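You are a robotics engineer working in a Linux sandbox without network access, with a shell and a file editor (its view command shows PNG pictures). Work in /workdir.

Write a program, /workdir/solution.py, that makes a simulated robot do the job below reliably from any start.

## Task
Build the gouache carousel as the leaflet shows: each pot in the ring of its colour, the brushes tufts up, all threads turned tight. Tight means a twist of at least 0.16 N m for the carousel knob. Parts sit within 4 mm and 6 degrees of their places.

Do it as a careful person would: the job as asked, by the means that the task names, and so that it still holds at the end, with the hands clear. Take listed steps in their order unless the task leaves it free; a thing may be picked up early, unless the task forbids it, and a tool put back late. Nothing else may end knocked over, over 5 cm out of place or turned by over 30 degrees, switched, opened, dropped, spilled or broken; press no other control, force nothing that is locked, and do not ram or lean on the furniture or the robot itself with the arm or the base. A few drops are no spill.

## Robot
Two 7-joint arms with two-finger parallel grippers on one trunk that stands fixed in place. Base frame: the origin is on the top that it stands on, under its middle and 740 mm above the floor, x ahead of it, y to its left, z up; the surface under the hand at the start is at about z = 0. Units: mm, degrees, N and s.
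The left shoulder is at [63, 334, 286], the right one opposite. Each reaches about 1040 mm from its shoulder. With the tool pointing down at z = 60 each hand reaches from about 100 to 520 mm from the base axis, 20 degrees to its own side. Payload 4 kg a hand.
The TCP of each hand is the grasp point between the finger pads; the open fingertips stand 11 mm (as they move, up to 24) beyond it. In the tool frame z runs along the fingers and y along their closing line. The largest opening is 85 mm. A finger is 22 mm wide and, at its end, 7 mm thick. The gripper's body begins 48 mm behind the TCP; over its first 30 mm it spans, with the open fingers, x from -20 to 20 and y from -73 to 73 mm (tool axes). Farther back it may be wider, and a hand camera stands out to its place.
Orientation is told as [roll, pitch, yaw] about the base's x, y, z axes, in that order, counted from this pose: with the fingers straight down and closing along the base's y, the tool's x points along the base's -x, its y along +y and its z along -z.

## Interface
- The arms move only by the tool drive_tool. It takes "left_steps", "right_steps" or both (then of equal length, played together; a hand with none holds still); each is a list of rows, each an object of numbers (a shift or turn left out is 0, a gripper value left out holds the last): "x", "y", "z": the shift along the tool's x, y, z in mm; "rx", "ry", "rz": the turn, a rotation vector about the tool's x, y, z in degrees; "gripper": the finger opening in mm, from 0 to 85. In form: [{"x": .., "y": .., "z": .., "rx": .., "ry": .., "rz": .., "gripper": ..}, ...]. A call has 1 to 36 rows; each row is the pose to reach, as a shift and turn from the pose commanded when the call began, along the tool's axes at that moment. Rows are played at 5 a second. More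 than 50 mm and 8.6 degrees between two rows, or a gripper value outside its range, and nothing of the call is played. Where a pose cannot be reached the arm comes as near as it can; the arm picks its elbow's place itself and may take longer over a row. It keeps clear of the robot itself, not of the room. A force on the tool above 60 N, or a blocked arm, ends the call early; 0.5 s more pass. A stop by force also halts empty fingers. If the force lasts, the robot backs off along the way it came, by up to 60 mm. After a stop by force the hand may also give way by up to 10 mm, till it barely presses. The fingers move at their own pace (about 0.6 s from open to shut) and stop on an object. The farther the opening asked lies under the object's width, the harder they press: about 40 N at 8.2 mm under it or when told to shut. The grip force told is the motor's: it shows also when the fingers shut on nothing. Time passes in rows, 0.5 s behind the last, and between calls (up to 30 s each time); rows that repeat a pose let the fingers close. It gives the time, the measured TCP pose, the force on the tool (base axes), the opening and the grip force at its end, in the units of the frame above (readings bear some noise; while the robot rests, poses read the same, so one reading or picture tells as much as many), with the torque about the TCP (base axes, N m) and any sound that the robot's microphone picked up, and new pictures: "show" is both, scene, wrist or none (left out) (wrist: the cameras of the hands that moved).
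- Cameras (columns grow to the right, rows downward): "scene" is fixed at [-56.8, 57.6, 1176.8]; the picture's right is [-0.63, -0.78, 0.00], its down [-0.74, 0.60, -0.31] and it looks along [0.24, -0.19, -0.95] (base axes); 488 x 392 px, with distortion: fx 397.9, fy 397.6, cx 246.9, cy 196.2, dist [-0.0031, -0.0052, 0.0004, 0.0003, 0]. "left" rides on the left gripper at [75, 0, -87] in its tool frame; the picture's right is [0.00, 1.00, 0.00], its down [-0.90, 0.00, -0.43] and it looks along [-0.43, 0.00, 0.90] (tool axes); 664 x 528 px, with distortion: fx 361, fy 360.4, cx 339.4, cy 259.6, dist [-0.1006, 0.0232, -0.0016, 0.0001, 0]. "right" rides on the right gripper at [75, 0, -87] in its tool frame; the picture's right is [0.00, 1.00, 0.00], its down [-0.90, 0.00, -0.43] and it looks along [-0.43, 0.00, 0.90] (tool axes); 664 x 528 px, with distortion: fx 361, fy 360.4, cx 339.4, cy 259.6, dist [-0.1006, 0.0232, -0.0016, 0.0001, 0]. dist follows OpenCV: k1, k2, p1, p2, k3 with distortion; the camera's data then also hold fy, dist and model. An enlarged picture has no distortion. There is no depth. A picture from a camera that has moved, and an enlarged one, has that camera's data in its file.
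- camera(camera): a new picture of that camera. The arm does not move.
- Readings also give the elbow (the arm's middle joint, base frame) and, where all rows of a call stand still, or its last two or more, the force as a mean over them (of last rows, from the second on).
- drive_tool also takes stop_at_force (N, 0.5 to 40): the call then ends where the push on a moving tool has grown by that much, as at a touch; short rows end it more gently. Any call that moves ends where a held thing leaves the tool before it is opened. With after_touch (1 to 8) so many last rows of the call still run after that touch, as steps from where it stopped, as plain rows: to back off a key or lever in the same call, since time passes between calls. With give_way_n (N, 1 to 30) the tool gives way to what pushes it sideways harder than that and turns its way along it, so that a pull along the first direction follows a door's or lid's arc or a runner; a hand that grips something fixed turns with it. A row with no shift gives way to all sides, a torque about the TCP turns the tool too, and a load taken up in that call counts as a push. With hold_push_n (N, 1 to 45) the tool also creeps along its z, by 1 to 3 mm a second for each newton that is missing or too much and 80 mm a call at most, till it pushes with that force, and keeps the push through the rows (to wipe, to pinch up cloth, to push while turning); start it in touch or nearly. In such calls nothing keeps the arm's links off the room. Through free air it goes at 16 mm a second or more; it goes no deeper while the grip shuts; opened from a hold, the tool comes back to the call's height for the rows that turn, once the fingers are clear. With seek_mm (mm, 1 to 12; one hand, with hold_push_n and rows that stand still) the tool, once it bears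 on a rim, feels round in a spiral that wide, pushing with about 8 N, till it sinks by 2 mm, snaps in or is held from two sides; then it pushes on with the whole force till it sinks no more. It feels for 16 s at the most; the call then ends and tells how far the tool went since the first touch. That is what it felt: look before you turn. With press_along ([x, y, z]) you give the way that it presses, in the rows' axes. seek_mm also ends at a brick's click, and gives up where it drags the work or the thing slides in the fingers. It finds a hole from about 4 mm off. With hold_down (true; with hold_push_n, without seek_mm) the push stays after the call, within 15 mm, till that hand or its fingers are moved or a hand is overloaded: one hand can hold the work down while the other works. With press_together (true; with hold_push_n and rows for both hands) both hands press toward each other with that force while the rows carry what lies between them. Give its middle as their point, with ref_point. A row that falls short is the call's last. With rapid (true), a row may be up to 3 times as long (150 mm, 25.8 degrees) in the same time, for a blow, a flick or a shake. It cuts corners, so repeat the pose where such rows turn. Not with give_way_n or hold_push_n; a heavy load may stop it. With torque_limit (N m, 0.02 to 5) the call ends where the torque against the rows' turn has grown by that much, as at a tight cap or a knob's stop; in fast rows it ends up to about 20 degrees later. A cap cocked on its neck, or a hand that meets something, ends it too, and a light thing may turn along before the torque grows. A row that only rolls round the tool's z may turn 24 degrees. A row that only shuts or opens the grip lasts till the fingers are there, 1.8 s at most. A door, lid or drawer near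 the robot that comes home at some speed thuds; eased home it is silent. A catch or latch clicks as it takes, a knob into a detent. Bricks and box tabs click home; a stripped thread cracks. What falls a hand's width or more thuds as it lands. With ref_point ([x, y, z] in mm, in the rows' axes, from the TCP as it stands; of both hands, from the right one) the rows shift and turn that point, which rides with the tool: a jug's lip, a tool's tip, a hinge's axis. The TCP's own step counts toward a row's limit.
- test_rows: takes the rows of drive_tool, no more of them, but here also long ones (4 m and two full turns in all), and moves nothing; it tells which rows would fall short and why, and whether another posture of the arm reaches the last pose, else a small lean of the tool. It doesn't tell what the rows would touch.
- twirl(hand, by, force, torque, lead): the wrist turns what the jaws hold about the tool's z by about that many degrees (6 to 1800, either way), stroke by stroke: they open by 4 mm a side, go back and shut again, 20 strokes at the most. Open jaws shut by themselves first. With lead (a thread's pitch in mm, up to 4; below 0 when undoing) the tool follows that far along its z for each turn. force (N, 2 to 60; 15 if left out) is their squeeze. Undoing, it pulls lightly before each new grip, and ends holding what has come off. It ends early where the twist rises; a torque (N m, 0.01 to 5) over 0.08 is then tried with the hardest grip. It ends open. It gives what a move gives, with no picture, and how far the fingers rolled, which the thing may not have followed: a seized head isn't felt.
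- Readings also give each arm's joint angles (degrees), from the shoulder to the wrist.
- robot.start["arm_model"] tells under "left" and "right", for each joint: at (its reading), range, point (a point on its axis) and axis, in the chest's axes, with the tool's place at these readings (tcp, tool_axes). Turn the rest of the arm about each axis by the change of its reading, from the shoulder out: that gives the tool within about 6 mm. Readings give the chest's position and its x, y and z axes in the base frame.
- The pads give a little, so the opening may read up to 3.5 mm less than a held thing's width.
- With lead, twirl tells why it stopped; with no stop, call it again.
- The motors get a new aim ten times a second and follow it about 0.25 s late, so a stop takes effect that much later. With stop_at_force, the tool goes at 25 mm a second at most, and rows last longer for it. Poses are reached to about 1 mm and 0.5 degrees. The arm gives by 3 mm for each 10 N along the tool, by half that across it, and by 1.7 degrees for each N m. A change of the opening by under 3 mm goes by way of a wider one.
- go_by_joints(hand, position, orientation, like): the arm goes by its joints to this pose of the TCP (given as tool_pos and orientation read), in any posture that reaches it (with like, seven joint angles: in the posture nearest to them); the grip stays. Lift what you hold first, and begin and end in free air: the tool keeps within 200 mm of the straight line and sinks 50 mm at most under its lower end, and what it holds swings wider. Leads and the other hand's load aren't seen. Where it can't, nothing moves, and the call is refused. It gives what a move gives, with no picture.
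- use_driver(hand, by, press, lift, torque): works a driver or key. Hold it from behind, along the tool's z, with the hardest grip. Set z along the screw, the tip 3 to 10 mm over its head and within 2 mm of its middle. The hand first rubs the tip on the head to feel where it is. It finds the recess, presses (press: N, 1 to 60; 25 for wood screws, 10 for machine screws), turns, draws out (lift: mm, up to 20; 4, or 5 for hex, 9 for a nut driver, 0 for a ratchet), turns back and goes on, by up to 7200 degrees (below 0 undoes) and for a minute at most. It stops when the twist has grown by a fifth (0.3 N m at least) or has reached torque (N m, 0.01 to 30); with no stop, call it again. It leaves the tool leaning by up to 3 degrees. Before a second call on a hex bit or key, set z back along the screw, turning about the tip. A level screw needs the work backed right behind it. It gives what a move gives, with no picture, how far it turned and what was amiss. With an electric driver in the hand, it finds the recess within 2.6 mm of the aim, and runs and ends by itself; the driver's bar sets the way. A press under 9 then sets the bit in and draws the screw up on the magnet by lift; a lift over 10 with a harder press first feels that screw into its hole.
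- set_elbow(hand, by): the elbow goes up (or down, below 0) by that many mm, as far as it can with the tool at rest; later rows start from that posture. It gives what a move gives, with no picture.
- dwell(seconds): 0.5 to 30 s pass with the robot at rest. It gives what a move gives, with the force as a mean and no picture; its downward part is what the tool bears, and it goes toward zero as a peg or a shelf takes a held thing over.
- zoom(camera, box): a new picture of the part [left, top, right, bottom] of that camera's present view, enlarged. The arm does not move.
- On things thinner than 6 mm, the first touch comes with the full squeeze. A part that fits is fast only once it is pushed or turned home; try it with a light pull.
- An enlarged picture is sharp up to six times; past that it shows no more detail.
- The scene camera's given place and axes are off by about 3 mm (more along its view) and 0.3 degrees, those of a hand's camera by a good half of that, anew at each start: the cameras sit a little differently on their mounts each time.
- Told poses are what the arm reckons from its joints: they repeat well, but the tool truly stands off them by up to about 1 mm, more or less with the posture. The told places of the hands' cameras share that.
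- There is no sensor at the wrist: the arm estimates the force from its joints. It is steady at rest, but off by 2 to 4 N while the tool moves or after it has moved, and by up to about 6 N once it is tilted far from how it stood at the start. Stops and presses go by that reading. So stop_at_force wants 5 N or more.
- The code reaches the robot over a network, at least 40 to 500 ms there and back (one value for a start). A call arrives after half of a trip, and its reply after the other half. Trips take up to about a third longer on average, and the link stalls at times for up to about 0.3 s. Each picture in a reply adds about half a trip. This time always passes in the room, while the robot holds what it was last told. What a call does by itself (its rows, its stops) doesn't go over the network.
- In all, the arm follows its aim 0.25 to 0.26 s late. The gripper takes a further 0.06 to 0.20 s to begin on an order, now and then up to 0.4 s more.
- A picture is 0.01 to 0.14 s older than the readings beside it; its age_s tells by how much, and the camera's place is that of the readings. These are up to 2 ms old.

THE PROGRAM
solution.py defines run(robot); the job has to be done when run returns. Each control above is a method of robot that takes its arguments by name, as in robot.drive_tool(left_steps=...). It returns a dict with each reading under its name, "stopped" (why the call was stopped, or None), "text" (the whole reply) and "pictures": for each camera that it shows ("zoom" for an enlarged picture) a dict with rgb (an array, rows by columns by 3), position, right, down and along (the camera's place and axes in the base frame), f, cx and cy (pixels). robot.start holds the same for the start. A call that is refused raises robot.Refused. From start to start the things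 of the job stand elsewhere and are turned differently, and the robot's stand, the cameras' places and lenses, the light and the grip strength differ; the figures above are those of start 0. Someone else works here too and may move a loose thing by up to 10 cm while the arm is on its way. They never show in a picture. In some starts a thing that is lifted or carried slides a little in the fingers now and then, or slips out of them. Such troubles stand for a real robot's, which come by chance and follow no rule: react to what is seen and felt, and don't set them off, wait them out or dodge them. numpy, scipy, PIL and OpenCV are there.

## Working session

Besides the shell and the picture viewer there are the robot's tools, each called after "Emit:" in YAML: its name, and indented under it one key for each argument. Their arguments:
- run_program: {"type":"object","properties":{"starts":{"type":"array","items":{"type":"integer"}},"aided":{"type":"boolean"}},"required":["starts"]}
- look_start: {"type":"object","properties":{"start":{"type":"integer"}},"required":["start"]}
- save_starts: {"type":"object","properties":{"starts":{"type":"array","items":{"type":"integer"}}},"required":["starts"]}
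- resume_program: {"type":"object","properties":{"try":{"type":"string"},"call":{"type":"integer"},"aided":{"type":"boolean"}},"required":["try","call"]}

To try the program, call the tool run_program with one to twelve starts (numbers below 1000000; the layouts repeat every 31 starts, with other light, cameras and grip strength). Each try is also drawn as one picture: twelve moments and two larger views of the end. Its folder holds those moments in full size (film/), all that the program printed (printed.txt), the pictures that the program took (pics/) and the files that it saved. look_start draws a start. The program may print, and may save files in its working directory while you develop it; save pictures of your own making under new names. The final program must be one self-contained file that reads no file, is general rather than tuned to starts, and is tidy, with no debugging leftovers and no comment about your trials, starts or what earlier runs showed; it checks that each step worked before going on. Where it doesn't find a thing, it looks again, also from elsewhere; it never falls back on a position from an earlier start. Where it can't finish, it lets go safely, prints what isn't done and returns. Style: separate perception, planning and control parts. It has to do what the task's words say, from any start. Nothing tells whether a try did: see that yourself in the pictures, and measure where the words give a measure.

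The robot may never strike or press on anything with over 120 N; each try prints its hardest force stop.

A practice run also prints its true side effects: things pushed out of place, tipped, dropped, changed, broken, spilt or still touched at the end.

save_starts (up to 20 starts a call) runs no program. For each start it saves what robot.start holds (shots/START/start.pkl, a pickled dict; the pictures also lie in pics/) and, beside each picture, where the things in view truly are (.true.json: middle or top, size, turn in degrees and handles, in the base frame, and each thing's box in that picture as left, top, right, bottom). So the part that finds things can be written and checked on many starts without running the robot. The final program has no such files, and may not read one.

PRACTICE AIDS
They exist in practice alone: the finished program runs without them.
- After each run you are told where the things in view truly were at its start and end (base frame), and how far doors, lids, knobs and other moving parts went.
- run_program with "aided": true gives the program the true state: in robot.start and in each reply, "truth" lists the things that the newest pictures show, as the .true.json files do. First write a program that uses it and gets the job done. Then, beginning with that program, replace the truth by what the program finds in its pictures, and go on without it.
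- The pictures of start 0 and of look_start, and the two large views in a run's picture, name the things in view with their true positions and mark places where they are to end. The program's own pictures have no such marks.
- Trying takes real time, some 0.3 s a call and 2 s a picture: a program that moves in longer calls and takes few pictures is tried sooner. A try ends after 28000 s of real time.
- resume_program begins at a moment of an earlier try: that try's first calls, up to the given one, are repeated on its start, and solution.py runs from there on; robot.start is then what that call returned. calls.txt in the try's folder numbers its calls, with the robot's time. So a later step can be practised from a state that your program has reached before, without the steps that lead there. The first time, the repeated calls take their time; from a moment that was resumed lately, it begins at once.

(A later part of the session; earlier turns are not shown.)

```bash
cd /workdir && ls && ls dev src && wc -l src/*.py && ls -d */ | head -50 && cat dev/build.py && cat dev/chaos.py
```

```text
__pycache__
dev
pics
runs
shots
solution.py
src
src_v1
src_v2
start0
view
dev:
base.py
build.py
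bundle.py
chaos.py
colours.pkl
corr0.pkl
ed.py
ev.py
f.sh
fake.py
geo.py
hand.py
layouts.pkl
layouts_old.pkl
load.py
log.py
m.py
sheet.py
stats.py
survey0.py
t1.py
t10.py
t11.py
t12.py
t13.py
t14.py
t15.py
t16.py
t17.py
t18.py
t19.py
t2.py
t20.py
t21.py
t22.py
t23.py
t24.py
t25.py
t26.py
t27.py
t28.py
t29.py
t3.py
t30.py
t31.py
t32.py
t33.py
t34.py
t35.py
t36.py
t37.py
t4.py
t5.py
t6.py
t7.py
t8.py
t9.py
v.py
x_knob.py

src:
1_model.py
2_perception.py
3_planning.py
4_control.py
5_job.py
   338 src/1_model.py
   779 src/2_perception.py
   664 src/3_planning.py
   206 src/4_control.py
   413 src/5_job.py
  2400 total
__pycache__/
dev/
pics/
runs/
shots/
src/
src_v1/
src_v2/
start0/
view/
import sys,glob
parts=[open(f).read() for f in sorted(glob.glob('/workdir/src/[0-9]_*.py'))]
extra=[open(f).read() for f in sys.argv[1:]]
open('/workdir/solution.py','w').write('\n\n'.join(parts+extra))
# ---- dev: practice drops (opens the gripper mid-carry) ----
import zlib
_C={'rng':None,'drops':0,'armed':None}
_P=dict(pot=0.22,cup=0.3,brush=0.3,knob=0.4,bearing=0.4,wheel=0.25); _MAX=5
_travel=Arms.travel
def _travel2(s,hand,pose,then=()):
    if _C['rng'] is None: _C['rng']=np.random.default_rng(zlib.crc32(repr([h.robot.start[h.side+'_tool_pos'] for h in s.hands]).encode())+_SALT)
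    rng=_C['rng']
    if hand.load is not None and _C['drops']<_MAX and not getattr(hand.load[0],'dropped',0) and rng.random()<_P[hand.load[0].kind]:
        goal=hand.arm.inverse(pose)[0]; route=s.paths.route(hand,goal,alone=True); s.make_way(hand,[hand.joints,*route])
        Q=[hand.joints,*route]; u=rng.uniform(0,1)*(len(Q)-1); k=int(u)
        for q in Q[1:k+1]: hand.hop(q)
        hand.hop(Q[k]+(u-k)*(Q[k+1]-Q[k])); _C['drops']+=1; hand.load[0].dropped=1
        print(f"DROP {hand.load[0].name} at {hand.carried.middle.round()}")
        w=Transfers.width(hand.load[0]); r=hand.robot
        r.drive_tool(**{hand.side+'_steps':[{'gripper':min(w+6,85.)}]*3}); r.drive_tool(**{hand.side+'_steps':[{'gripper':max(w-10,0.)}]*3})
        hand.hop(Q[k]+min(u-k+0.25,1)*(Q[k+1]-Q[k]))
    return _travel(s,hand,pose,then)
Arms.travel=_travel2
_SALT=0
```

```bash
cd /workdir && ls runs | tail -8 && ls runs/018* && for d in runs/018*/*/ ; do echo == $d; tail -25 $d/printed.txt | cut -c1-160; done 2>/dev/null | head -130
```

```text
017_start22
017_start23
017_start24
017_start25
018_start17
018_start27
018_start28
018_start30
runs/018_start17:
calls.txt
film
film.png
log.txt
look0004.pkl
look0006.pkl
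look0009.pkl
look0011.pkl
look0013.pkl
look0015.pkl
look0017.pkl
look0020.pkl
look0022.pkl
look0024.pkl
look0026.pkl
look0029.pkl
look0031.pkl
look0034.pkl
look0036.pkl
look0039.pkl
look0041.pkl
look0045.pkl
look0047.pkl
look0054.pkl
look0056.pkl
look0061.pkl
look0065.pkl
look0067.pkl
look0073.pkl
look0075.pkl
look0083.pkl
look0085.pkl
look0091.pkl
look0093.pkl
look0101.pkl
look0104.pkl
look0106.pkl
look0119.pkl
look0121.pkl
look0123.pkl
look0125.pkl
look0127.pkl
look0130.pkl
look0132.pkl
look0139.pkl
look0141.pkl
look0146.pkl
look0149.pkl
look0151.pkl
look0164.pkl
look0166.pkl
look0168.pkl
look0170.pkl
look0173.pkl
look0175.pkl
look0181.pkl
look0183.pkl
look0190.pkl
look0192.pkl
look0199.pkl
look0201.pkl
look0225.pkl
look0229.pkl
look0231.pkl
look0243.pkl
look0245.pkl
look0248.pkl
look0251.pkl
look0254.pkl
look0256.pkl
look0259.pkl
look0261.pkl
look0263.pkl
look0265.pkl
look0270.pkl
look0272.pkl
look0279.pkl
look0281.pkl
look0286.pkl
look0289.pkl
look0291.pkl
look0297.pkl
look0299.pkl
look0304.pkl
look0307.pkl
look0309.pkl
look0318.pkl
look0320.pkl
look0325.pkl
look0329.pkl
look0331.pkl
look0343.pkl
look0345.pkl
look0348.pkl
look0351.pkl
look0354.pkl
look0356.pkl
look0362.pkl
look0364.pkl
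look0369.pkl
look0372.pkl
look0374.pkl
look0390.pkl
look0392.pkl
look0395.pkl
look0398.pkl
look0401.pkl
look0403.pkl
look0417.pkl
look0419.pkl
look0424.pkl
look0429.pkl
look0431.pkl
look0441.pkl
look0443.pkl
look0448.pkl
look0451.pkl
look0453.pkl
look0460.pkl
look0462.pkl
look0467.pkl
look0471.pkl
look0473.pkl
look0482.pkl
look0484.pkl
look0489.pkl
look0493.pkl
look0495.pkl
look0504.pkl
look0506.pkl
look0511.pkl
look0515.pkl
look0517.pkl
look0524.pkl
look0526.pkl
look0531.pkl
look0535.pkl
look0537.pkl
look0546.pkl
look0548.pkl
look0553.pkl
look0556.pkl
look0558.pkl
look0564.pkl
look0566.pkl
look0571.pkl
look0575.pkl
look0577.pkl
look0585.pkl
look0587.pkl
look0592.pkl
look0595.pkl
look0597.pkl
look0603.pkl
look0605.pkl
look0610.pkl
look0613.pkl
look0615.pkl
look0623.pkl
look0625.pkl
look0630.pkl
look0634.pkl
look0636.pkl
look0643.pkl
look0645.pkl
look0650.pkl
look0653.pkl
look0655.pkl
look0663.pkl
look0665.pkl
look0670.pkl
look0675.pkl
look0678.pkl
pics
printed.txt
solution.py

runs/018_start27:
calls.txt
film
film.png
log.txt
look0004.pkl
look0006.pkl
look0008.pkl
look0010.pkl
look0012.pkl
look0014.pkl
look0016.pkl
look0019.pkl
look0021.pkl
look0023.pkl
look0025.pkl
look0028.pkl
look0030.pkl
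look0033.pkl
look0035.pkl
look0038.pkl
look0040.pkl
look0044.pkl
look0046.pkl
look0058.pkl
look0061.pkl
look0064.pkl
look0067.pkl
look0071.pkl
look0073.pkl
look0079.pkl
look0081.pkl
look0086.pkl
look0090.pkl
look0092.pkl
look0096.pkl
look0099.pkl
look0102.pkl
look0105.pkl
look0109.pkl
look0111.pkl
look0117.pkl
look0119.pkl
look0126.pkl
look0128.pkl
look0134.pkl
look0136.pkl
look0143.pkl
look0145.pkl
look0151.pkl
look0153.pkl
look0160.pkl
look0163.pkl
look0165.pkl
look0172.pkl
look0174.pkl
look0179.pkl
look0182.pkl
look0184.pkl
look0197.pkl
look0199.pkl
look0201.pkl
look0203.pkl
look0206.pkl
look0208.pkl
look0214.pkl
look0216.pkl
look0223.pkl
look0225.pkl
look0232.pkl
look0234.pkl
look0241.pkl
look0243.pkl
look0250.pkl
look0252.pkl
look0276.pkl
look0280.pkl
look0282.pkl
look0288.pkl
look0290.pkl
look0295.pkl
look0297.pkl
look0299.pkl
look0314.pkl
look0316.pkl
look0318.pkl
look0321.pkl
look0325.pkl
look0327.pkl
look0333.pkl
look0335.pkl
look0340.pkl
look0344.pkl
look0346.pkl
look0354.pkl
look0356.pkl
look0361.pkl
look0365.pkl
look0367.pkl
look0376.pkl
look0378.pkl
look0383.pkl
look0386.pkl
look0388.pkl
look0399.pkl
look0401.pkl
look0404.pkl
look0407.pkl
look0410.pkl
look0412.pkl
look0421.pkl
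look0423.pkl
look0428.pkl
look0431.pkl
look0433.pkl
look0440.pkl
look0442.pkl
look0447.pkl
look0452.pkl
look0454.pkl
look0461.pkl
look0463.pkl
look0468.pkl
look0472.pkl
look0474.pkl
look0483.pkl
look0485.pkl
look0490.pkl
look0494.pkl
look0496.pkl
look0503.pkl
look0505.pkl
look0510.pkl
look0514.pkl
look0516.pkl
look0526.pkl
look0528.pkl
look0533.pkl
look0536.pkl
look0538.pkl
look0551.pkl
look0553.pkl
look0556.pkl
look0559.pkl
look0562.pkl
look0564.pkl
look0573.pkl
look0575.pkl
look0580.pkl
look0585.pkl
look0587.pkl
look0593.pkl
look0595.pkl
look0600.pkl
look0604.pkl
look0606.pkl
look0613.pkl
look0615.pkl
look0620.pkl
look0623.pkl
look0625.pkl
look0632.pkl
look0634.pkl
look0639.pkl
look0643.pkl
look0645.pkl
look0652.pkl
look0654.pkl
look0659.pkl
look0663.pkl
look0665.pkl
look0673.pkl
look0675.pkl
look0680.pkl
look0684.pkl
look0686.pkl
pics
printed.txt
solution.py

runs/018_start28:
calls.txt
film
film.png
log.txt
look0004.pkl
look0006.pkl
look0008.pkl
look0010.pkl
look0012.pkl
look0014.pkl
look0016.pkl
look0019.pkl
look0021.pkl
look0023.pkl
look0025.pkl
look0028.pkl
look0030.pkl
look0033.pkl
look0035.pkl
look0038.pkl
look0040.pkl
look0044.pkl
look0046.pkl
look0052.pkl
look0054.pkl
look0059.pkl
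look0063.pkl
look0065.pkl
look0079.pkl
look0081.pkl
look0084.pkl
look0087.pkl
look0091.pkl
look0093.pkl
look0099.pkl
look0101.pkl
look0108.pkl
look0112.pkl
look0114.pkl
look0123.pkl
look0125.pkl
look0130.pkl
look0133.pkl
look0135.pkl
look0148.pkl
look0150.pkl
look0152.pkl
look0155.pkl
look0158.pkl
look0160.pkl
look0167.pkl
look0169.pkl
look0176.pkl
look0178.pkl
look0185.pkl
look0187.pkl
look0211.pkl
look0215.pkl
look0217.pkl
look0225.pkl
look0227.pkl
look0232.pkl
look0236.pkl
look0238.pkl
look0245.pkl
look0247.pkl
look0252.pkl
look0256.pkl
look0258.pkl
look0274.pkl
look0276.pkl
look0279.pkl
look0282.pkl
look0286.pkl
look0288.pkl
look0300.pkl
look0302.pkl
look0304.pkl
look0307.pkl
look0310.pkl
look0312.pkl
look0322.pkl
look0324.pkl
look0329.pkl
look0332.pkl
look0334.pkl
look0343.pkl
look0345.pkl
look0350.pkl
look0353.pkl
look0355.pkl
look0365.pkl
look0367.pkl
look0372.pkl
look0375.pkl
look0377.pkl
look0386.pkl
look0388.pkl
look0393.pkl
look0397.pkl
look0399.pkl
look0411.pkl
look0413.pkl
look0416.pkl
look0419.pkl
look0422.pkl
look0424.pkl
look0430.pkl
look0432.pkl
look0437.pkl
look0441.pkl
look0443.pkl
look0452.pkl
look0454.pkl
look0459.pkl
look0463.pkl
look0465.pkl
look0472.pkl
look0474.pkl
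look0479.pkl
look0482.pkl
look0484.pkl
look0495.pkl
look0497.pkl
look0502.pkl
look0505.pkl
look0507.pkl
look0516.pkl
look0518.pkl
look0523.pkl
look0526.pkl
look0528.pkl
look0536.pkl
look0538.pkl
look0543.pkl
look0546.pkl
look0548.pkl
look0555.pkl
look0557.pkl
look0562.pkl
look0565.pkl
look0567.pkl
look0575.pkl
look0577.pkl
look0582.pkl
look0586.pkl
look0588.pkl
look0595.pkl
look0597.pkl
look0602.pkl
look0605.pkl
look0607.pkl
look0616.pkl
look0618.pkl
look0623.pkl
look0627.pkl
look0629.pkl
pics
printed.txt
solution.py

runs/018_start30:
calls.txt
film
film.png
log.txt
look0004.pkl
look0006.pkl
look0009.pkl
look0011.pkl
look0013.pkl
look0015.pkl
look0017.pkl
look0020.pkl
look0022.pkl
look0024.pkl
look0026.pkl
look0029.pkl
look0031.pkl
look0034.pkl
look0036.pkl
look0039.pkl
look0041.pkl
look0044.pkl
look0046.pkl
look0058.pkl
look0061.pkl
look0064.pkl
look0067.pkl
look0070.pkl
look0072.pkl
look0078.pkl
look0080.pkl
look0085.pkl
look0088.pkl
look0090.pkl
look0097.pkl
look0099.pkl
look0106.pkl
look0108.pkl
look0119.pkl
look0121.pkl
look0123.pkl
look0126.pkl
look0129.pkl
look0131.pkl
look0137.pkl
look0139.pkl
look0145.pkl
look0148.pkl
look0150.pkl
look0158.pkl
look0160.pkl
look0165.pkl
look0169.pkl
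look0171.pkl
look0178.pkl
look0180.pkl
look0204.pkl
look0208.pkl
look0210.pkl
look0216.pkl
look0218.pkl
look0223.pkl
look0226.pkl
look0228.pkl
look0237.pkl
look0239.pkl
look0244.pkl
look0247.pkl
look0249.pkl
look0259.pkl
look0261.pkl
look0266.pkl
look0269.pkl
look0271.pkl
look0280.pkl
look0282.pkl
look0287.pkl
look0290.pkl
look0292.pkl
look0302.pkl
look0304.pkl
look0309.pkl
look0315.pkl
look0317.pkl
look0330.pkl
look0332.pkl
look0335.pkl
look0339.pkl
look0343.pkl
look0345.pkl
look0354.pkl
look0356.pkl
look0361.pkl
look0364.pkl
look0366.pkl
look0374.pkl
look0376.pkl
look0381.pkl
look0385.pkl
look0387.pkl
look0391.pkl
look0393.pkl
look0396.pkl
look0398.pkl
look0401.pkl
look0403.pkl
look0410.pkl
look0412.pkl
look0417.pkl
look0421.pkl
look0423.pkl
look0432.pkl
look0434.pkl
look0439.pkl
look0442.pkl
look0444.pkl
look0450.pkl
look0452.pkl
look0457.pkl
look0461.pkl
look0463.pkl
look0471.pkl
look0473.pkl
look0478.pkl
look0481.pkl
look0483.pkl
look0490.pkl
look0492.pkl
look0497.pkl
look0500.pkl
look0502.pkl
look0517.pkl
look0519.pkl
look0522.pkl
look0525.pkl
look0528.pkl
look0530.pkl
look0536.pkl
look0538.pkl
look0546.pkl
look0548.pkl
look0554.pkl
look0556.pkl
look0561.pkl
look0565.pkl
look0567.pkl
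look0580.pkl
look0582.pkl
look0585.pkl
look0588.pkl
look0592.pkl
look0594.pkl
look0600.pkl
look0602.pkl
look0607.pkl
look0610.pkl
look0612.pkl
look0619.pkl
look0621.pkl
look0626.pkl
look0630.pkl
look0632.pkl
look0639.pkl
look0641.pkl
look0646.pkl
look0649.pkl
look0651.pkl
look0658.pkl
look0660.pkl
look0665.pkl
look0668.pkl
look0670.pkl
look0673.pkl
look0676.pkl
pics
printed.txt
solution.py
== runs/018_start17/film/
== runs/018_start17/pics/
== runs/018_start27/film/
== runs/018_start27/pics/
== runs/018_start28/film/
== runs/018_start28/pics/
== runs/018_start30/film/
== runs/018_start30/pics/
```

```bash
cd /workdir && cat src/1_model.py
```

```text
"""Builds the gouache carousel with two arms.

Parts of this file: model (what the parts and the robot look like), perception
(pictures to poses), planning (grasps, views and paths), control (moving a hand)
and the job itself. Lengths are in mm and angles in degrees unless a name says
otherwise.
"""
import contextlib
import copy
import functools
import itertools
import math
from collections import namedtuple

import cv2
import numpy as np
from scipy.spatial.transform import Rotation

# =============================================================================
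# Model
# =============================================================================

X, Y, UP = np.eye(3)


class Trouble(Exception):
    """A step did not work out; it may be tried again after a new look."""


class Slipped(Trouble):
    """The held thing has left the fingers."""


class NoWay(Trouble):
    """No free pose or path was found."""


class Impasse(Trouble):
    """As things stand, it is of no use to try the step again."""


def unit(v):
    v = np.asarray(v, float)
    return v / np.maximum(np.linalg.norm(v, axis=-1, keepdims=True), 1e-9)


def heading(angle):
    a = np.radians(angle)
    return np.stack([np.cos(a), np.sin(a), np.zeros_like(a)], -1)


def azimuth(v):
    return np.degrees(np.arctan2(v[..., 1], v[..., 0]))


def angle_between(a, b):
    return np.degrees(np.arccos(np.clip((unit(a) * unit(b)).sum(-1), -1, 1)))


def turn(axis, angle):
    """Rotation matrices about one axis, for one angle or for an array of them."""
    x, y, z = unit(axis)
    k = np.array([[0, -z, y], [z, 0, -x], [-y, x, 0]])
    a = np.radians(np.asarray(angle, float))[..., None, None]
    return np.eye(3) + np.sin(a) * k + (1 - np.cos(a)) * (k @ k)


def swing(a, b):
    """The least rotation that takes direction a to direction b."""
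    axis = np.cross(a, b)
    if np.linalg.norm(axis) < 1e-9:
        axis = np.cross(a, [0.8, 0.6, 0.0])
    return turn(axis, angle_between(a, b))


class Pose:
    """A place and three axes (the columns of R); both may be stacks of poses."""

    def __init__(self, p, R=None):
        self.p = np.array(p, float)
        self.R = np.eye(3) if R is None else np.array(R, float)

    def __matmul__(self, other):
        return Pose(self.p + (self.R @ other.p[..., None])[..., 0], self.R @ other.R)

    def __getitem__(self, index):
        return Pose(self.p[index], self.R[index])

    def inverse(self):
        back = np.swapaxes(self.R, -1, -2)
        return Pose(-(back @ self.p[..., None])[..., 0], back)

    def apply(self, points):
        points = np.asarray(points, float)
        if points.ndim == 1:
            return self.p + self.R @ points
        return self.p[..., None, :] + points @ np.swapaxes(self.R, -1, -2)

    def shifted(self, by):
        return Pose(self.p + by, self.R)

    def raised(self, by):
        return self.shifted(by * UP)

    @property
    def axis(self):
        return self.R[..., 2]


def tool_axes(yaw, tilt=0.0):
    """Fingers down with the camera towards yaw, then the tips leant to the camera's side."""
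    return turn(UP, yaw) @ np.diag([1.0, -1.0, -1.0]) @ turn(Y, tilt)


# The parts. Each has its origin in the middle of its foot and z along its axis.
POT_RADIUS, POT_HEIGHT = 17.0, 40.0
CUP_RADIUS, CUP_HEIGHT = 21.0, 40.0
KNOB_RADIUS, KNOB_HEIGHT, THREAD_PITCH = 19.0, 36.0, 1.25
TIGHT_TWIST = 0.16
BEARING_RADIUS, BEARING_HEIGHT = 27.0, 10.0
BASE_RADIUS, BASE_HEIGHT, SPINDLE_SHOULDER, SPINDLE_TOP = 75.0, 14.0, 74.0, 86.0
WHEEL_RADIUS, WHEEL_FLOOR, HUB_RADIUS, HUB_HEIGHT = 130.0, 6.0, 20.0, 50.0
WHEEL_LEVEL = BASE_HEIGHT + BEARING_HEIGHT
BRUSH_RADIUS, BRUSH_HANDLE, BRUSH_LENGTH = 4.5, 126.0, 180.0
RACK_LENGTH, RACK_WIDTH, RACK_PLATE, RACK_PITCH, BRUSH_ON_RACK = 164.0, 114.0, 4.0, 38.0, 16.0
LEAFLET_WIDTH, LEAFLET_DEPTH, LEAFLET_HEIGHT = 425.0, 144.0, 268.0
TABLE_LENGTH, TABLE_DEPTH = 1200.0, 810.0

# The wheel's seats in its own frame: middle, outer radius and height of the rim.
RING_COLOURS = ("scarlet", "orange", "gold", "lemon", "white", "black",
                "umber", "green", "turquoise", "cobalt", "violet", "rose")
SEATS = {colour: (106.0 * heading(30.0 * i), 21.5, 19.0) for i, colour in enumerate(RING_COLOURS)}
SEATS.update({f"cup ring {i}": (52.0 * heading(a), 25.5, 16.0) for i, a in enumerate((215.0, 325.0))})
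SEATS.update({f"tube {i}": (58.0 * heading(a), 9.0, 42.0) for i, a in enumerate((90.0, 50.0, 130.0))})
CUP_SEATS = [name for name in SEATS if name.startswith("cup")]
TUBES = [name for name in SEATS if name.startswith("tube")]
# The seats on the spindle, each with its height over the table.
SPINDLE_SEATS = {"on the base": BASE_HEIGHT, "on the bearing": WHEEL_LEVEL, "on the thread": SPINDLE_SHOULDER}
POT_ORDER = ("scarlet", "orange", "gold", "lemon", "turquoise", "cobalt",
             "violet", "rose", "white", "black", "umber", "green")

# Solids as cylinders along the part's z: (x, y, radius, from, to).
SOLIDS = {
    "pot": [(0, 0, POT_RADIUS, 0, POT_HEIGHT)],
    "cup": [(0, 0, CUP_RADIUS, 0, CUP_HEIGHT)],
    "knob": [(0, 0, KNOB_RADIUS, 0, KNOB_HEIGHT)],
    "bearing": [(0, 0, BEARING_RADIUS, 0, BEARING_HEIGHT)],
    "base": [(0, 0, BASE_RADIUS, 0, BASE_HEIGHT), (0, 0, 6.0, 0, SPINDLE_TOP)],
    "wheel": [(0, 0, WHEEL_RADIUS, 0, WHEEL_FLOOR), (0, 0, HUB_RADIUS, 0, HUB_HEIGHT)]
    + [(at[0], at[1], radius, 0, rim) for at, radius, rim in SEATS.values()],
    "brush": [(0, 0, BRUSH_RADIUS, 0, BRUSH_LENGTH)],
    "rack": [(x, y, 6.5, 0, 19.0) for x in (26.0, 126.0) for y in range(-45, 46, 6)],
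}

# Edges that a picture can show. Circles are (x, y, radius, z, sort); the sort tells from
# where one is seen sharply. Walls are (radius, z, radius, z) and show as two side lines.
CIRCLES = {
    "pot": [(0, 0, 16.8, 39.5, "top"), (0, 0, 16.9, 29, "band"), (0, 0, 16.2, 10.5, "band"), (0, 0, 16.1, 2.3, "band"),
            (0, 0, 15.7, 0.3, "sole")],
    "cup": [(0, 0, 21, 40, "rim"), (0, 0, 19, 40, "mouth"), (0, 0, 20.8, 0.5, "foot")],
    "knob": [(0, 0, 18.2, 32, "top"), (0, 0, 18.2, 18, "foot"), (0, 0, 12.3, 0, "sole"), (0, 0, 14.5, 36, "crown")],
    "bearing": [(0, 0, 27.1, 10, "top"), (0, 0, 27.1, 0, "skirt"), (0, 0, 6.4, 8.5, "mouth")],
    "base": [(0, 0, 74.8, 12, "top"), (0, 0, 74.8, 0, "foot")],
    "wheel": [(0, 0, HUB_RADIUS, HUB_HEIGHT, "rim")]
    + [(at[0], at[1], radius, rim, "top") for at, radius, rim in SEATS.values()]
    + [(at[0], at[1], radius, WHEEL_FLOOR, "band") for at, radius, rim in SEATS.values()]
    + [(*SEATS[name][0][:2], 16.7, 17.5, "mouth") for name in RING_COLOURS]
    + [(*SEATS[name][0][:2], 21.6, 14.2, "mouth") for name in CUP_SEATS],
    "brush": [(0, 0, 3.0, 0.3, "foot"), (0, 0, 4.45, BRUSH_HANDLE, "band"), (0, 0, 3.7, 152, "band")],
}
WALLS = {
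    "pot": [(17, 30, 17, 39), (16.2, 3, 16.2, 24)],
    "cup": [(21, 2, 21, 38)],
    "knob": [(18.2, 19, 18.2, 31), (12.2, 1, 12.2, 8)],
    "brush": [(3, 0.5, 4.2, 2.5), (4.45, 4, 4.45, 124), (3.8, 153, 4.4, 159), (4.4, 161, 3.1, 169), (3, 170, 0.8, 179)],
}

# Skins as shapes turned round (x, y): rows of radius, z and the paint from there on (None for the part's own).
SKINS = {
    "pot": [(0, 0, [(0, 0, "white"), (16, 0, "white"), (16.2, 2.3, None), (16.2, 10.5, "white"), (16.2, 29, None),
                    (17, 29, None), (17, 40, None), (0, 40, None)])],
    "cup": [(0, 0, [(0, 0, "glaze"), (21, 0, "glaze"), (21, 40, "glaze"), (19, 40, None), (0, 40, None)])],
    "knob": [(0, 0, [(0, 0, None), (12.2, 0, None), (12.2, 18, None), (18.5, 18, None), (18.5, 32, None),
                     (14.5, 36, None), (0, 36, None)])],
    "bearing": [(0, 0, [(6.4, 0, None), (27, 0, None), (27, 10, None), (6.4, 10, None)])],
    "base": [(0, 0, [(75, 0, None), (75, 14, None), (6, 14, None)]),
             (0, 0, [(6, 14, "steel"), (6, SPINDLE_TOP, "steel"), (0, SPINDLE_TOP, None)])],
    "wheel": [(0, 0, [(WHEEL_RADIUS, 0, None), (WHEEL_RADIUS, WHEEL_FLOOR, None), (HUB_RADIUS, WHEEL_FLOOR, None)]),
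              (0, 0, [(HUB_RADIUS, WHEEL_FLOOR, "beech"), (HUB_RADIUS, HUB_HEIGHT, "beech"), (7, HUB_HEIGHT, None)])]
    + [(at[0], at[1], [(r, z, name if name in RING_COLOURS else "beech") for r, z in
                       ((radius, WHEEL_FLOOR), (radius, rim), (radius - 4.5, rim), (radius - 4.5, WHEEL_FLOOR))])
       for name, (at, radius, rim) in SEATS.items()],
    "brush": [(0, 0, [(4.5, 0, None), (4.5, BRUSH_HANDLE, "steel"), (3.7, 152, "umber"), (4.4, 160, "umber"), (1, 179, None)])],
    "rack": [(x, y, [(32, RACK_PLATE, "white"), (0, RACK_PLATE, None)]) for x in (26, 76, 126) for y in (-25, 25)],
}

# Colours without glare, in a light in which the table looks like WOOD.
WOOD = np.array([160.0, 130.0, 92.0])
PAINTS = {
    "scarlet": (186, 42, 40), "orange": (212, 96, 42), "gold": (184, 136, 44), "lemon": (210, 188, 42),
    "white": (216, 205, 192), "black": (42, 42, 42), "umber": (100, 62, 42), "green": (48, 130, 52),
    "turquoise": (36, 140, 138), "cobalt": (44, 64, 152), "violet": (104, 50, 132), "rose": (210, 104, 132),
    "knob": (152, 42, 38), "cup": (40, 56, 62), "bearing": (190, 175, 144), "base": (44, 44, 46),
    "brush": (36, 84, 66), "wheel": (104, 106, 108), "glaze": (124, 156, 168), "steel": (170, 164, 152),
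    "beech": (190, 155, 110), "wood": tuple(WOOD),
}
PAINT_NAMES = list(PAINTS)
Skin = namedtuple("Skin", "points normals areas paints shapes")


@functools.lru_cache(maxsize=None)
def skin(kind, paint, step):
    """Points about a step apart on a part, each with its normal, its area, its paint and the number of its shape."""
    rings = []
    for shape, (x, y, rows) in enumerate(SKINS[kind]):
        for (r0, z0, name), (r1, z1, _) in zip(rows, rows[1:]):
            length = math.hypot(r1 - r0, z1 - z0)
            count = max(1, round(length / step))
            for share in (np.arange(count) + 0.5) / count:
                radius = r0 + share * (r1 - r0)
                around = max(6, round(2 * math.pi * radius / step))
                out = heading((np.arange(around) + 0.38 * len(rings)) * 360.0 / around)
                rings.append(([x, y, z0 + share * (z1 - z0)] + radius * out, ((z1 - z0) * out + (r0 - r1) * UP) / length,
                              np.full(around, 2 * math.pi * radius * length / count / around),
                              np.full(around, PAINT_NAMES.index(name or paint)), np.full(around, shape)))
    return Skin(*(np.concatenate(column) for column in zip(*rings)))


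class Thing:
    """One part: its pose (None while it is unknown or in a hand) and, once built in, its seat."""

    def __init__(self, kind, name=None, seats=(), paint=None, pose=None):
        self.kind, self.name, self.seats, self.paint = kind, name or kind, seats, paint or kind
        self.pose = pose
        self.seat = None
        self.last_seen = None

    def at(self, pose):
        """A stand-in for this part at another pose."""
        return Thing(self.kind, self.name, self.seats, self.paint, pose)

    def lose(self):
        if self.pose is not None:
            self.last_seen, self.pose, self.seat = self.middle, None, None

    @property
    def lost(self):
        """Whether it has gone from where it was seen, and so may now lie in any way."""
        return self.pose is None and self.last_seen is not None

    @property
    def radius(self):
        return SOLIDS[self.kind][0][2]

    @property
    def height(self):
        return max(solid[4] for solid in SOLIDS[self.kind])

    @property
    def middle(self):
        return self.pose.apply([0, 0, self.height / 2])

    @property
    def upright(self):
        return self.pose.axis[2] > 0.94

    @property
    def standing(self):
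        """Whether it stands squarely on the table."""
        return self.pose.axis[2] > 0.9999 and abs(self.pose.p[2]) < 0.1

    @property
    def lowest(self):
        """The height of its lowest point."""
        x, y, radius, low, high = SOLIDS[self.kind][0]
        return self.pose.apply([[x, y, low], [x, y, high]])[:, 2].min() - radius * math.hypot(*self.pose.axis[:2])

    def flipped(self):
        """A stand-in turned end for end."""
        return self.at(self.pose @ Pose(self.height * UP, turn(X, 180)))

    def squared(self):
        """A stand-in turned about its middle till it stands or lies squarely."""
        axis = turn(UP, azimuth(self.pose.axis)) @ turn(Y, 90 * round(angle_between(self.pose.axis, UP) / 90)) @ UP
        return self.at(Pose(self.middle - self.height / 2 * axis, swing(self.pose.axis, axis) @ self.pose.R))

    def balls(self):
        """Balls (x, y, z, radius) in the part's frame that together stand for its skin."""
        out = []
        for x, y, radius, low, high in SOLIDS[self.kind]:
            size = min(radius, (high - low) / 2, 8.0)
            count = max(1, min(24, int((radius - size) * 2 * math.pi / 12)))
            for z in np.linspace(low + size, high - size, max(1, int((high - low) / 12))):
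                for offset in (radius - size) * heading(np.arange(count) * 360.0 / count):
                    out.append((x + offset[0], y + offset[1], z, size))
        return np.array(out)


# The hand, in the tool's frame.
CAMERA_SLANT = 25.5
CAMERA_MOUNT = Pose([75.0, 0.0, -87.0], turn(Y, -CAMERA_SLANT) @ turn(UP, 90))
FULL_OPENING, FINGER_WIDTH = 85.0, 22.0


def placed(balls, pose):
    """Balls (x, y, z, radius) taken from a pose's own frame to the outer one."""
    return np.column_stack([pose.apply(balls[:, :3]), balls[:, 3]])


def finger_reach(opening):
    """How far the fingertips stand beyond the TCP at this opening."""
    return math.sqrt(57.15 ** 2 - (opening / 2 - 5.2) ** 2) - 32.3


def hand_balls(opening):
    """Balls (x, y, z, radius) that together stand for the hand at this opening."""
    tip, half = finger_reach(opening), opening / 2
    out = []
    for side in (-1, 1):
        out += [(x, side * (half + 3.5), tip - z, 3.5)
                for x in (-7.5, 0, 7.5) for z in (3.5, 10, 17, 25, 34)]
        out += [(x, side * (half + y), tip - 1.5, 1.5) for x in (-9.5, 9.5) for y in (1.5, 5.5)]
        out += [(x, side * (half + 10), tip - z, 4.2) for x in (-4, 4) for z in (10, 17, 25, 34)]
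        knuckle = np.array([half + 27, tip - 51])
        crank = np.array([56.5 + opening * 0.085, -62 - opening * 0.26])
        for x in (-7, 7):
            out += [(x, side * (half + y), tip - 47, 8) for y in (9, 19)]
            out += [(x, side * y, z, 8) for y, z in np.linspace(knuckle, crank, 5)]
        for y, z in np.linspace([half + 9, tip - 53], [13, -72], 3):
            out += [(x, side * y, z, 7.5) for x in (-12, 12)]
        out += [(0, side * 8, -67, 20), (0, side * 24, -82, 20)]
        out += [(x, side * 14, -53, 6) for x in (-14, 14)]
        out += [(-42, side * 7, z, 15) for z in (-94, -108)]
        out += [(82, side * 4, -98, 20), (60, side * 28, -150, 21)]
    out += [(50, 0, -114, 10), (60, 0, -150, 21)]
    out += [(x, y, -108, 12) for x, y, _ in 27 * heading(np.arange(8) * 45.0)]
    out += [(0, 0, -z, 40) for z in range(135, 290, 30)]
    return np.array(out, float)
```

```bash
cd /workdir && cat src/5_job.py
```

```text
# =============================================================================
# The job
# =============================================================================


class Scout:
    """Takes the pictures from which the room and the parts become known."""

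    # Side, then bearing and reach from that shoulder, height, tilt, and whether a picture is taken.
    SURVEY = [("left", 5, 340, 350, -8, True), ("left", 5, 390, 370, 25, True),
              ("right", -50, 330, 350, -8, True), ("right", 0, 340, 350, -8, True), ("right", 0, 390, 370, 25, True),
              ("right", 40, 470, 370, 22, True), ("right", 55, 360, 350, -12, True), ("right", -20, 330, 350, 0, False),
              ("left", -50, 370, 350, -10, True), ("left", -35, 470, 370, 22, True)]
    SEARCH_VIEWS = 20

    def __init__(self, arms, world):
        self.arms, self.world, self.room = arms, world, arms.room
        self.first_views = []

    def survey(self):
        """Looks over the whole table from high up, and finds the furniture and the parts."""
        for hand in self.arms.hands:
            hand.move(hand.pose.raised(max(0.0, 350 - hand.pose.p[2])))
        aside = 2.0 * len(self.first_views)
        for side, bearing, reach, level, tilt, pictured in self.SURVEY:
            hand = getattr(self.arms, side)
            place = hand.arm.shoulder * [1, 1, 0] + reach * heading(bearing) + level * UP
            with contextlib.suppress(NoWay):
                self.arms.travel(hand, Pose(place, tool_axes(bearing + aside, tilt)))
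                if pictured:
                    self.first_views.append(self.arms.look(hand))
        room = self.room
        room.far_wall, room.left_wall, room.leaflet = find_furniture(self.first_views)
        corner = np.array([room.far_wall, room.left_wall])
        self.world.table = np.array([corner - [TABLE_DEPTH, TABLE_LENGTH], corner])
        for view in self.first_views:
            view.cover(room.leaflet_balls())
        self.world.update(self.first_views)
        return True

    def glance(self, target, distance, shun=()):
        """A view of the target, with all that it shows brought up to date."""
        view = self.arms.look_at(target, distance, shun)
        if self.world.wheel.seat is not None and self.world.rings_shown(view) > 4:
            with contextlib.suppress(Trouble):
                self.world.track(view)
        self.world.update([view], target)
        return view

    def search(self, thing):
        """Looks at the places where a thing may be, likeliest first, until it is found."""
        world = self.world
        if thing.pose is not None:
            return
        places = Sheet(*world.table, 25.0).points + 20 * UP
        chance = np.where(self.room.leaflet_distance(places) > 0, 1.0, 0.0)
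        hunches = []
        if thing.lost:
            chance *= 0.01 + np.exp(-np.linalg.norm((places - thing.last_seen)[..., :2], axis=-1) / 80)
            hunches = [thing.at(world.seat_pose(seat)).middle for seat in world.free_seats(thing)] + [thing.last_seen * [1, 1, 0] + 30 * UP]
            hunches = [place for place in hunches if np.hypot(*(place - thing.last_seen)[:2]) < 120]
        else:
            for view in self.first_views:
                chance *= 1 - 0.97 * view.covers(places)
        eyes, examined = [], []
        for _ in range(self.SEARCH_VIEWS):
            target = places[np.unravel_index(cv2.GaussianBlur(chance, (0, 0), 1.5).argmax(), chance.shape)]
            try:
                view = self.glance(target, 320.0, eyes)
            except NoWay:
                chance *= np.where(np.linalg.norm(places - target, axis=-1) < 90, 0.05, 1.0)
                continue
            for place in [*Clues(view, world, thing).suspects(thing)[:2], *hunches]:
                if thing.pose is None and sum(np.linalg.norm(place - old) < 30 for old in examined) < 2:
                    examined.append(place)
                    self.examine(thing, place)
            if thing.pose is not None:
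                return
            hunches = []
            eyes.append(view.pose.p)
            chance *= 1 - 0.8 * view.covers(places)
        raise Impasse(f"the {thing.name} was not found")

    def examine(self, thing, place):
        """Looks at a place from several sides until it is clear whether and how the thing lies there."""
        clues = []
        for doubt in (np.inf, np.inf, 0.1, 0.06, 0.0):
            try:
                view = self.glance(place, 170.0 + max(thing.radius, 0.5 * thing.height), [clue.view.pose.p for clue in clues])
            except NoWay:
                return
            if thing.pose is not None:
                return
            clues.append(Clues(view, self.world, thing))
            pose, merit, lead = self.world.recognise(clues, thing, place)
            if merit < 0.5:
                return
            if merit > 0.7 and lead > doubt:
                return self.world.accept(clues, thing, pose)
            place = thing.at(pose).middle

    def inspect(self):
        """Looks the carousel over; a part that cannot be seen in its seat is lost."""
        views = []
        for thing in self.world.parts:
            if thing.seat in SEATS and not self.sees_seated(thing, views):
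                print(f"The {thing.name} does not show in its seat")
                thing.lose()

    def sees_seated(self, thing, views):
        """Whether one of the views, or else one of two more that are added to them, shows the thing in its seat."""
        if any(self.world.looks_seated(view, thing) for view in views):
            return True
        eyes = [thing.middle + 100 * UP] if thing.kind == "brush" else []
        for _ in range(2):
            views.append(self.glance(thing.middle, 240.0, eyes))
            if self.world.looks_seated(views[-1], thing):
                return True
            eyes.append(views[-1].pose.p)
        return False

    def calibrate(self, hand):
        """Finds how the camera sits on the hand, from views of the base at two heights and two turns."""
        base = self.world.base
        self.search(base)
        views = []
        for pose in self.arms.paths.calibration_poses(hand, base.pose.p):
            self.arms.travel(hand, pose)
            views.append(self.arms.look(hand))
        guess = base.at(base.pose)
        support = fit(views, guess, [6, 6, 0, 0, 0, 0], others=self.world.known(but=base),
                      reaches=(6, 4, 2.5, 1.2, 0.8, 0.6), mount_spread=[1.5, 1.5, 3, 0.25, 0.25, 0.25])
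        if support < 0.4:
            base.lose()
            raise Trouble("the base was not seen clearly")
        base.pose, hand.mount = guess.pose, views[0].tool.inverse() @ views[0].pose
        self.world.update(views, base.pose.p)
        return True


class Builder:
    """Builds the carousel in the leaflet's order."""

    ATTEMPTS = 10

    def __init__(self, robot):
        self.world = world = World()
        self.arms = Arms(robot, world)
        self.room = self.arms.room
        self.scout = Scout(self.arms, world)
        self.transfers = Transfers(self.room, self.arms.paths)
        self.steps = [[world.bearing], [world.wheel], [world.knob], world.cups, *([pot] for pot in world.pots), world.brushes]
        self.tight = False
        self.missing = set()

    def build(self):
        world = self.world
        self.persist(self.scout.survey)
        for hand in self.arms.hands:
            self.persist(self.scout.calibrate, hand)
        for step in self.steps[:3]:
            self.persist(self.install, step)
        self.persist(self.tighten)
        for _ in range(3):
            self.fill_wheel()
            self.persist(self.inspect)
            if not self.undone():
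                return

    def fill_wheel(self):
        """Works on the first step that is not done, again and again; one that will not work is left out."""
        steps = self.steps[3:]
        for _ in range(2 * len(self.world.parts)):
            step = next((step for step in steps if any(thing.seat is None for thing in step)), None)
            if step is None:
                return
            try:
                self.persist(self.install, step)
            except Trouble as trouble:
                print(f"Going on without the {step[0].name}: {trouble}")
                steps.remove(step)

    def persist(self, step, *arguments):
        """Tries a step until it tells that it is done."""
        troubled = False
        for _ in range(self.ATTEMPTS):
            try:
                if troubled or any(hand.load for hand in self.arms.hands):
                    self.recover()
                if step(*arguments):
                    return
                troubled = False
            except Impasse:
                raise
            except Trouble as trouble:
                print(f"Trouble: {trouble}")
                troubled = True
        raise Trouble("a step failed again and again")

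    def recover(self):
        """Gets both hands empty and up."""
        for hand in self.arms.hands:
            self.arms.lift(hand)
            if hand.load is not None:
                self.put_down(hand)
                if self.world.bearing.seat is not None:
                    self.world.track(self.arms.look_at(self.world.base.middle, 330.0))

    def put_down(self, hand):
        """Puts the held thing on a free place of the table."""
        thing = hand.load[0]
        rests = self.transfers.resting_poses(thing, thing.last_seen)
        for drop, rest in itertools.product((0.0, 7.0, 15.0), rests):
            with contextlib.suppress(NoWay):
                self.place(hand, rest.raised(drop), None, hand.pose)
                thing.pose = rest
                return
        raise NoWay(f"there is no place to put the {thing.name} down")

    def inspect(self):
        self.scout.inspect()
        return True

    def find_all(self, needed):
        """Searches for every part whose place is unknown, since the hands must not run into one."""
        for thing in [self.world.base, *needed, *self.world.parts]:
            if thing in needed or thing not in self.missing:
                try:
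                    self.scout.search(thing)
                except Impasse:
                    self.missing.add(thing)
        if all(thing.pose is None for thing in needed):
            raise Impasse(f"the {needed[0].name} was not found")

    def install(self, things):
        """Brings one of the things into a seat, or a step nearer to that; tells whether one is in."""
        loose = [thing for thing in things if thing.seat is None]
        if not loose:
            return True
        for second_look in (False, True):
            self.find_all(loose)
            if any(thing.seat is not None for thing in loose):
                return True
            try:
                transfer = self.transfers.choose([thing for thing in loose if thing.pose is not None])
                break
            except NoWay as trouble:
                if second_look:
                    raise Impasse(trouble) from trouble
                for thing in loose:
                    thing.lose()
        print(f"The {transfer.hand.side} hand takes the {transfer.thing.name} to: {transfer.seat or 'a free place'}")
        self.transfers.failed.append(transfer)
        if transfer.seat == "on the bearing":
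            self.sight_spindle(transfer)
        self.pick(transfer)
        self.place(transfer.hand, transfer.goal, transfer.seat, transfer.place)
        self.transfers.failed.clear()
        return transfer.seat is not None

    def sight_spindle(self, transfer):
        """Finds the spindle with the hand that is to bring the wheel, since the wheel will hide it."""
        self.arms.travel(transfer.hand, transfer.place.raised(Transfers.hover_rise(transfer.thing, transfer.seat)))
        self.world.track(self.arms.look(transfer.hand))

    def pick(self, transfer):
        hand, thing, pick = transfer.hand, transfer.thing, transfer.pick
        high, near = Transfers.LOOK_RISE, Transfers.NEAR_RISE
        hand.set_opening(transfer.opening)
        self.arms.travel(hand, backed(pick, high), then=[pick])
        for rise in (high, near):
            if rise == near:
                hand.move(backed(pick, near))
            before = thing.pose
            self.world.refine(self.arms.look(hand), thing, whole=rise == high)
            pick = self.transfers.follow(transfer, pick, before)
        try:
            if hand.feel(pick) > 2.5:
                raise Trouble(f"the fingers met something on their way to the {thing.name}")
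            hand.take(thing, self.transfers.width(thing))
        finally:
            thing.lose()
        if hand.feel(backed(pick, 20.0), force=Hand.PUSH) > 3:
            hand.let_go(transfer.opening)
            thing.lose()
            raise Trouble(f"the {thing.name} is caught on something")
        hand.move(backed(pick, high))

    def measure_hold(self, hand, view):
        """Measures how the held thing sits in the fingers; tells whether it was seen clearly."""
        thing, hold = hand.load
        hold, support = fit_in_hand(view, thing, hold)
        if support > 0.3:
            hand.load = (thing, hold)
        return support > 0.3

    def place(self, hand, goal, seat, tool):
        """Sets the held thing down at the goal, with the tool turned about as given.

        If it meets a rim, further tries step aside along the one way in which the camera judges poorly."""
        thing = hand.load[0]
        hover, mouth = Transfers.hover_rise(thing, seat), self.transfers.mouth(thing, seat)
        tool, release = self.transfers.placement(hand, goal, seat, tool)
        self.arms.travel(hand, tool.raised(hover), then=self.transfers.working_poses(tool, seat))
        for sidestep in (0, 0, 3.5, -3.5, 7, -7):
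            for rise in (mouth + 12, mouth + 3):
                view = self.arms.look(hand)
                if not self.measure_hold(hand, view) and seat is not None:
                    raise Trouble(f"the {thing.name} was not seen clearly in the hand")
                if seat is not None:
                    if thing.kind != "wheel":
                        self.world.track(view, [hand.carried])
                    goal = self.transfers.goal(thing, seat)
                tool, release = self.transfers.placement(hand, goal, seat, tool)
                tool = tool.shifted(sidestep * np.cross(tool.R[:, 1], UP))
                hand.move(tool.raised(rise), step=15.0)
            short = hand.feel(tool, step=2.0)
            if seat in SPINDLE_SEATS and 1 < short < mouth - 2:
                short = hand.feel(tool, step=2.0, force=Hand.PUSH)
            if short < (10 if seat == "on the thread" else 2.5) or seat is None:
                break
            print(f"Trouble: the {thing.name} stopped {short:.1f} mm short of its place")
            hand.move(tool.raised(mouth + 15), step=10.0)
        else:
            raise Trouble(f"the {thing.name} does not go into its place")
        if seat == "on the thread":
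            return self.screw(hand, tool)
        hand.let_go(release)
        thing.seat = seat
        if thing.kind != "wheel":
            thing.pose = goal
        self.world.reseat()
        hand.move(hand.pose.shifted(-45 * hand.pose.axis) if seat in TUBES else hand.pose.raised(hover), step=15.0)
        if short >= 2.5 or seat is not None and not self.confirm(hand, thing):
            thing.lose()
            raise Trouble(f"the {thing.name} does not stand as it should")

    def confirm(self, hand, thing):
        """Whether the hand's camera, or else a further look, shows the thing in its seat."""
        view = self.arms.look(hand)
        with contextlib.suppress(Trouble):
            self.world.track(view)
        return self.scout.sees_seated(thing, [view])

    def screw(self, hand, tool):
        """Turns the knob between the fingers down; the tool pose is that for the knob fully down."""
        knob = self.world.knob
        hand.load, knob.seat = None, "on the thread"
        self.world.reseat()
        twist = 0.0
        for _ in range(6):
            resisted = hand.twirl(1800.0)
            if hand.opening < KNOB_RADIUS:
                knob.lose()
                raise Slipped("the knob has left the spindle")
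            hand.move(tool)
            twist = hand.twist() if resisted else 0.0
            if twist > 1.25 * TIGHT_TWIST:
                break
        hand.move(tool.raised(Transfers.hover_rise(knob, knob.seat)))
        self.tight = twist > 1.25 * TIGHT_TWIST and self.confirm(hand, knob)
        print(f"The knob resists with {twist:.2f} N m and is {'' if self.tight else 'not yet '}down tight")

    def tighten(self):
        """Unless the knob is down tight, backs it off by a turn, as for a crossed thread, and turns it down anew."""
        knob = self.world.knob
        if self.tight:
            return True
        if knob.seat is None:
            return self.install([knob]) and self.tight
        transfer = self.transfers.plan(knob, knob.pose, knob.seat)
        if transfer is None:
            raise NoWay("no hand gets at the knob")
        hand, tool = transfer.hand, transfer.place
        hand.set_opening(self.transfers.width(knob) + 18)
        self.arms.travel(hand, tool.raised(Transfers.hover_rise(knob, knob.seat)), then=self.transfers.working_poses(tool, knob.seat))
        if not self.world.knob_on_spindle(self.arms.look(hand)):
            knob.lose()
            raise Trouble("the knob is not on the spindle")
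        hand.feel(tool)
        hand.twirl(-360.0)
        self.screw(hand, tool)
        return self.tight

    def undone(self):
        """What is still to do, in words."""
        world = self.world
        left = [f"the {thing.name} is not in its place" for thing in world.parts if thing.seat is None and thing is not world.base]
        return left + ["the knob is not tight"] * (not self.tight)

    def finish(self):
        """Leaves the hands empty and clear of the work, and tells how it stands."""
        for hand in self.arms.hands:
            with contextlib.suppress(Trouble):
                self.persist(lambda: self.recover() or True)
            with contextlib.suppress(Trouble):
                if hand.load is not None:
                    hand.feel(hand.pose.raised(-hand.carried.lowest))
                    hand.let_go(hand.opening + 10)
                    self.arms.lift(hand)
                if self.world.base.pose is not None:
                    self.arms.park(hand, self.world.base.pose.p)
        print("Not done: " + "; ".join(self.undone()) if self.undone() else "The carousel is built.")


def run(robot):
    builder = Builder(robot)
    try:
        builder.build()
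    except Trouble as trouble:
        print(f"Giving up: {trouble}")
    finally:
        builder.finish()
```

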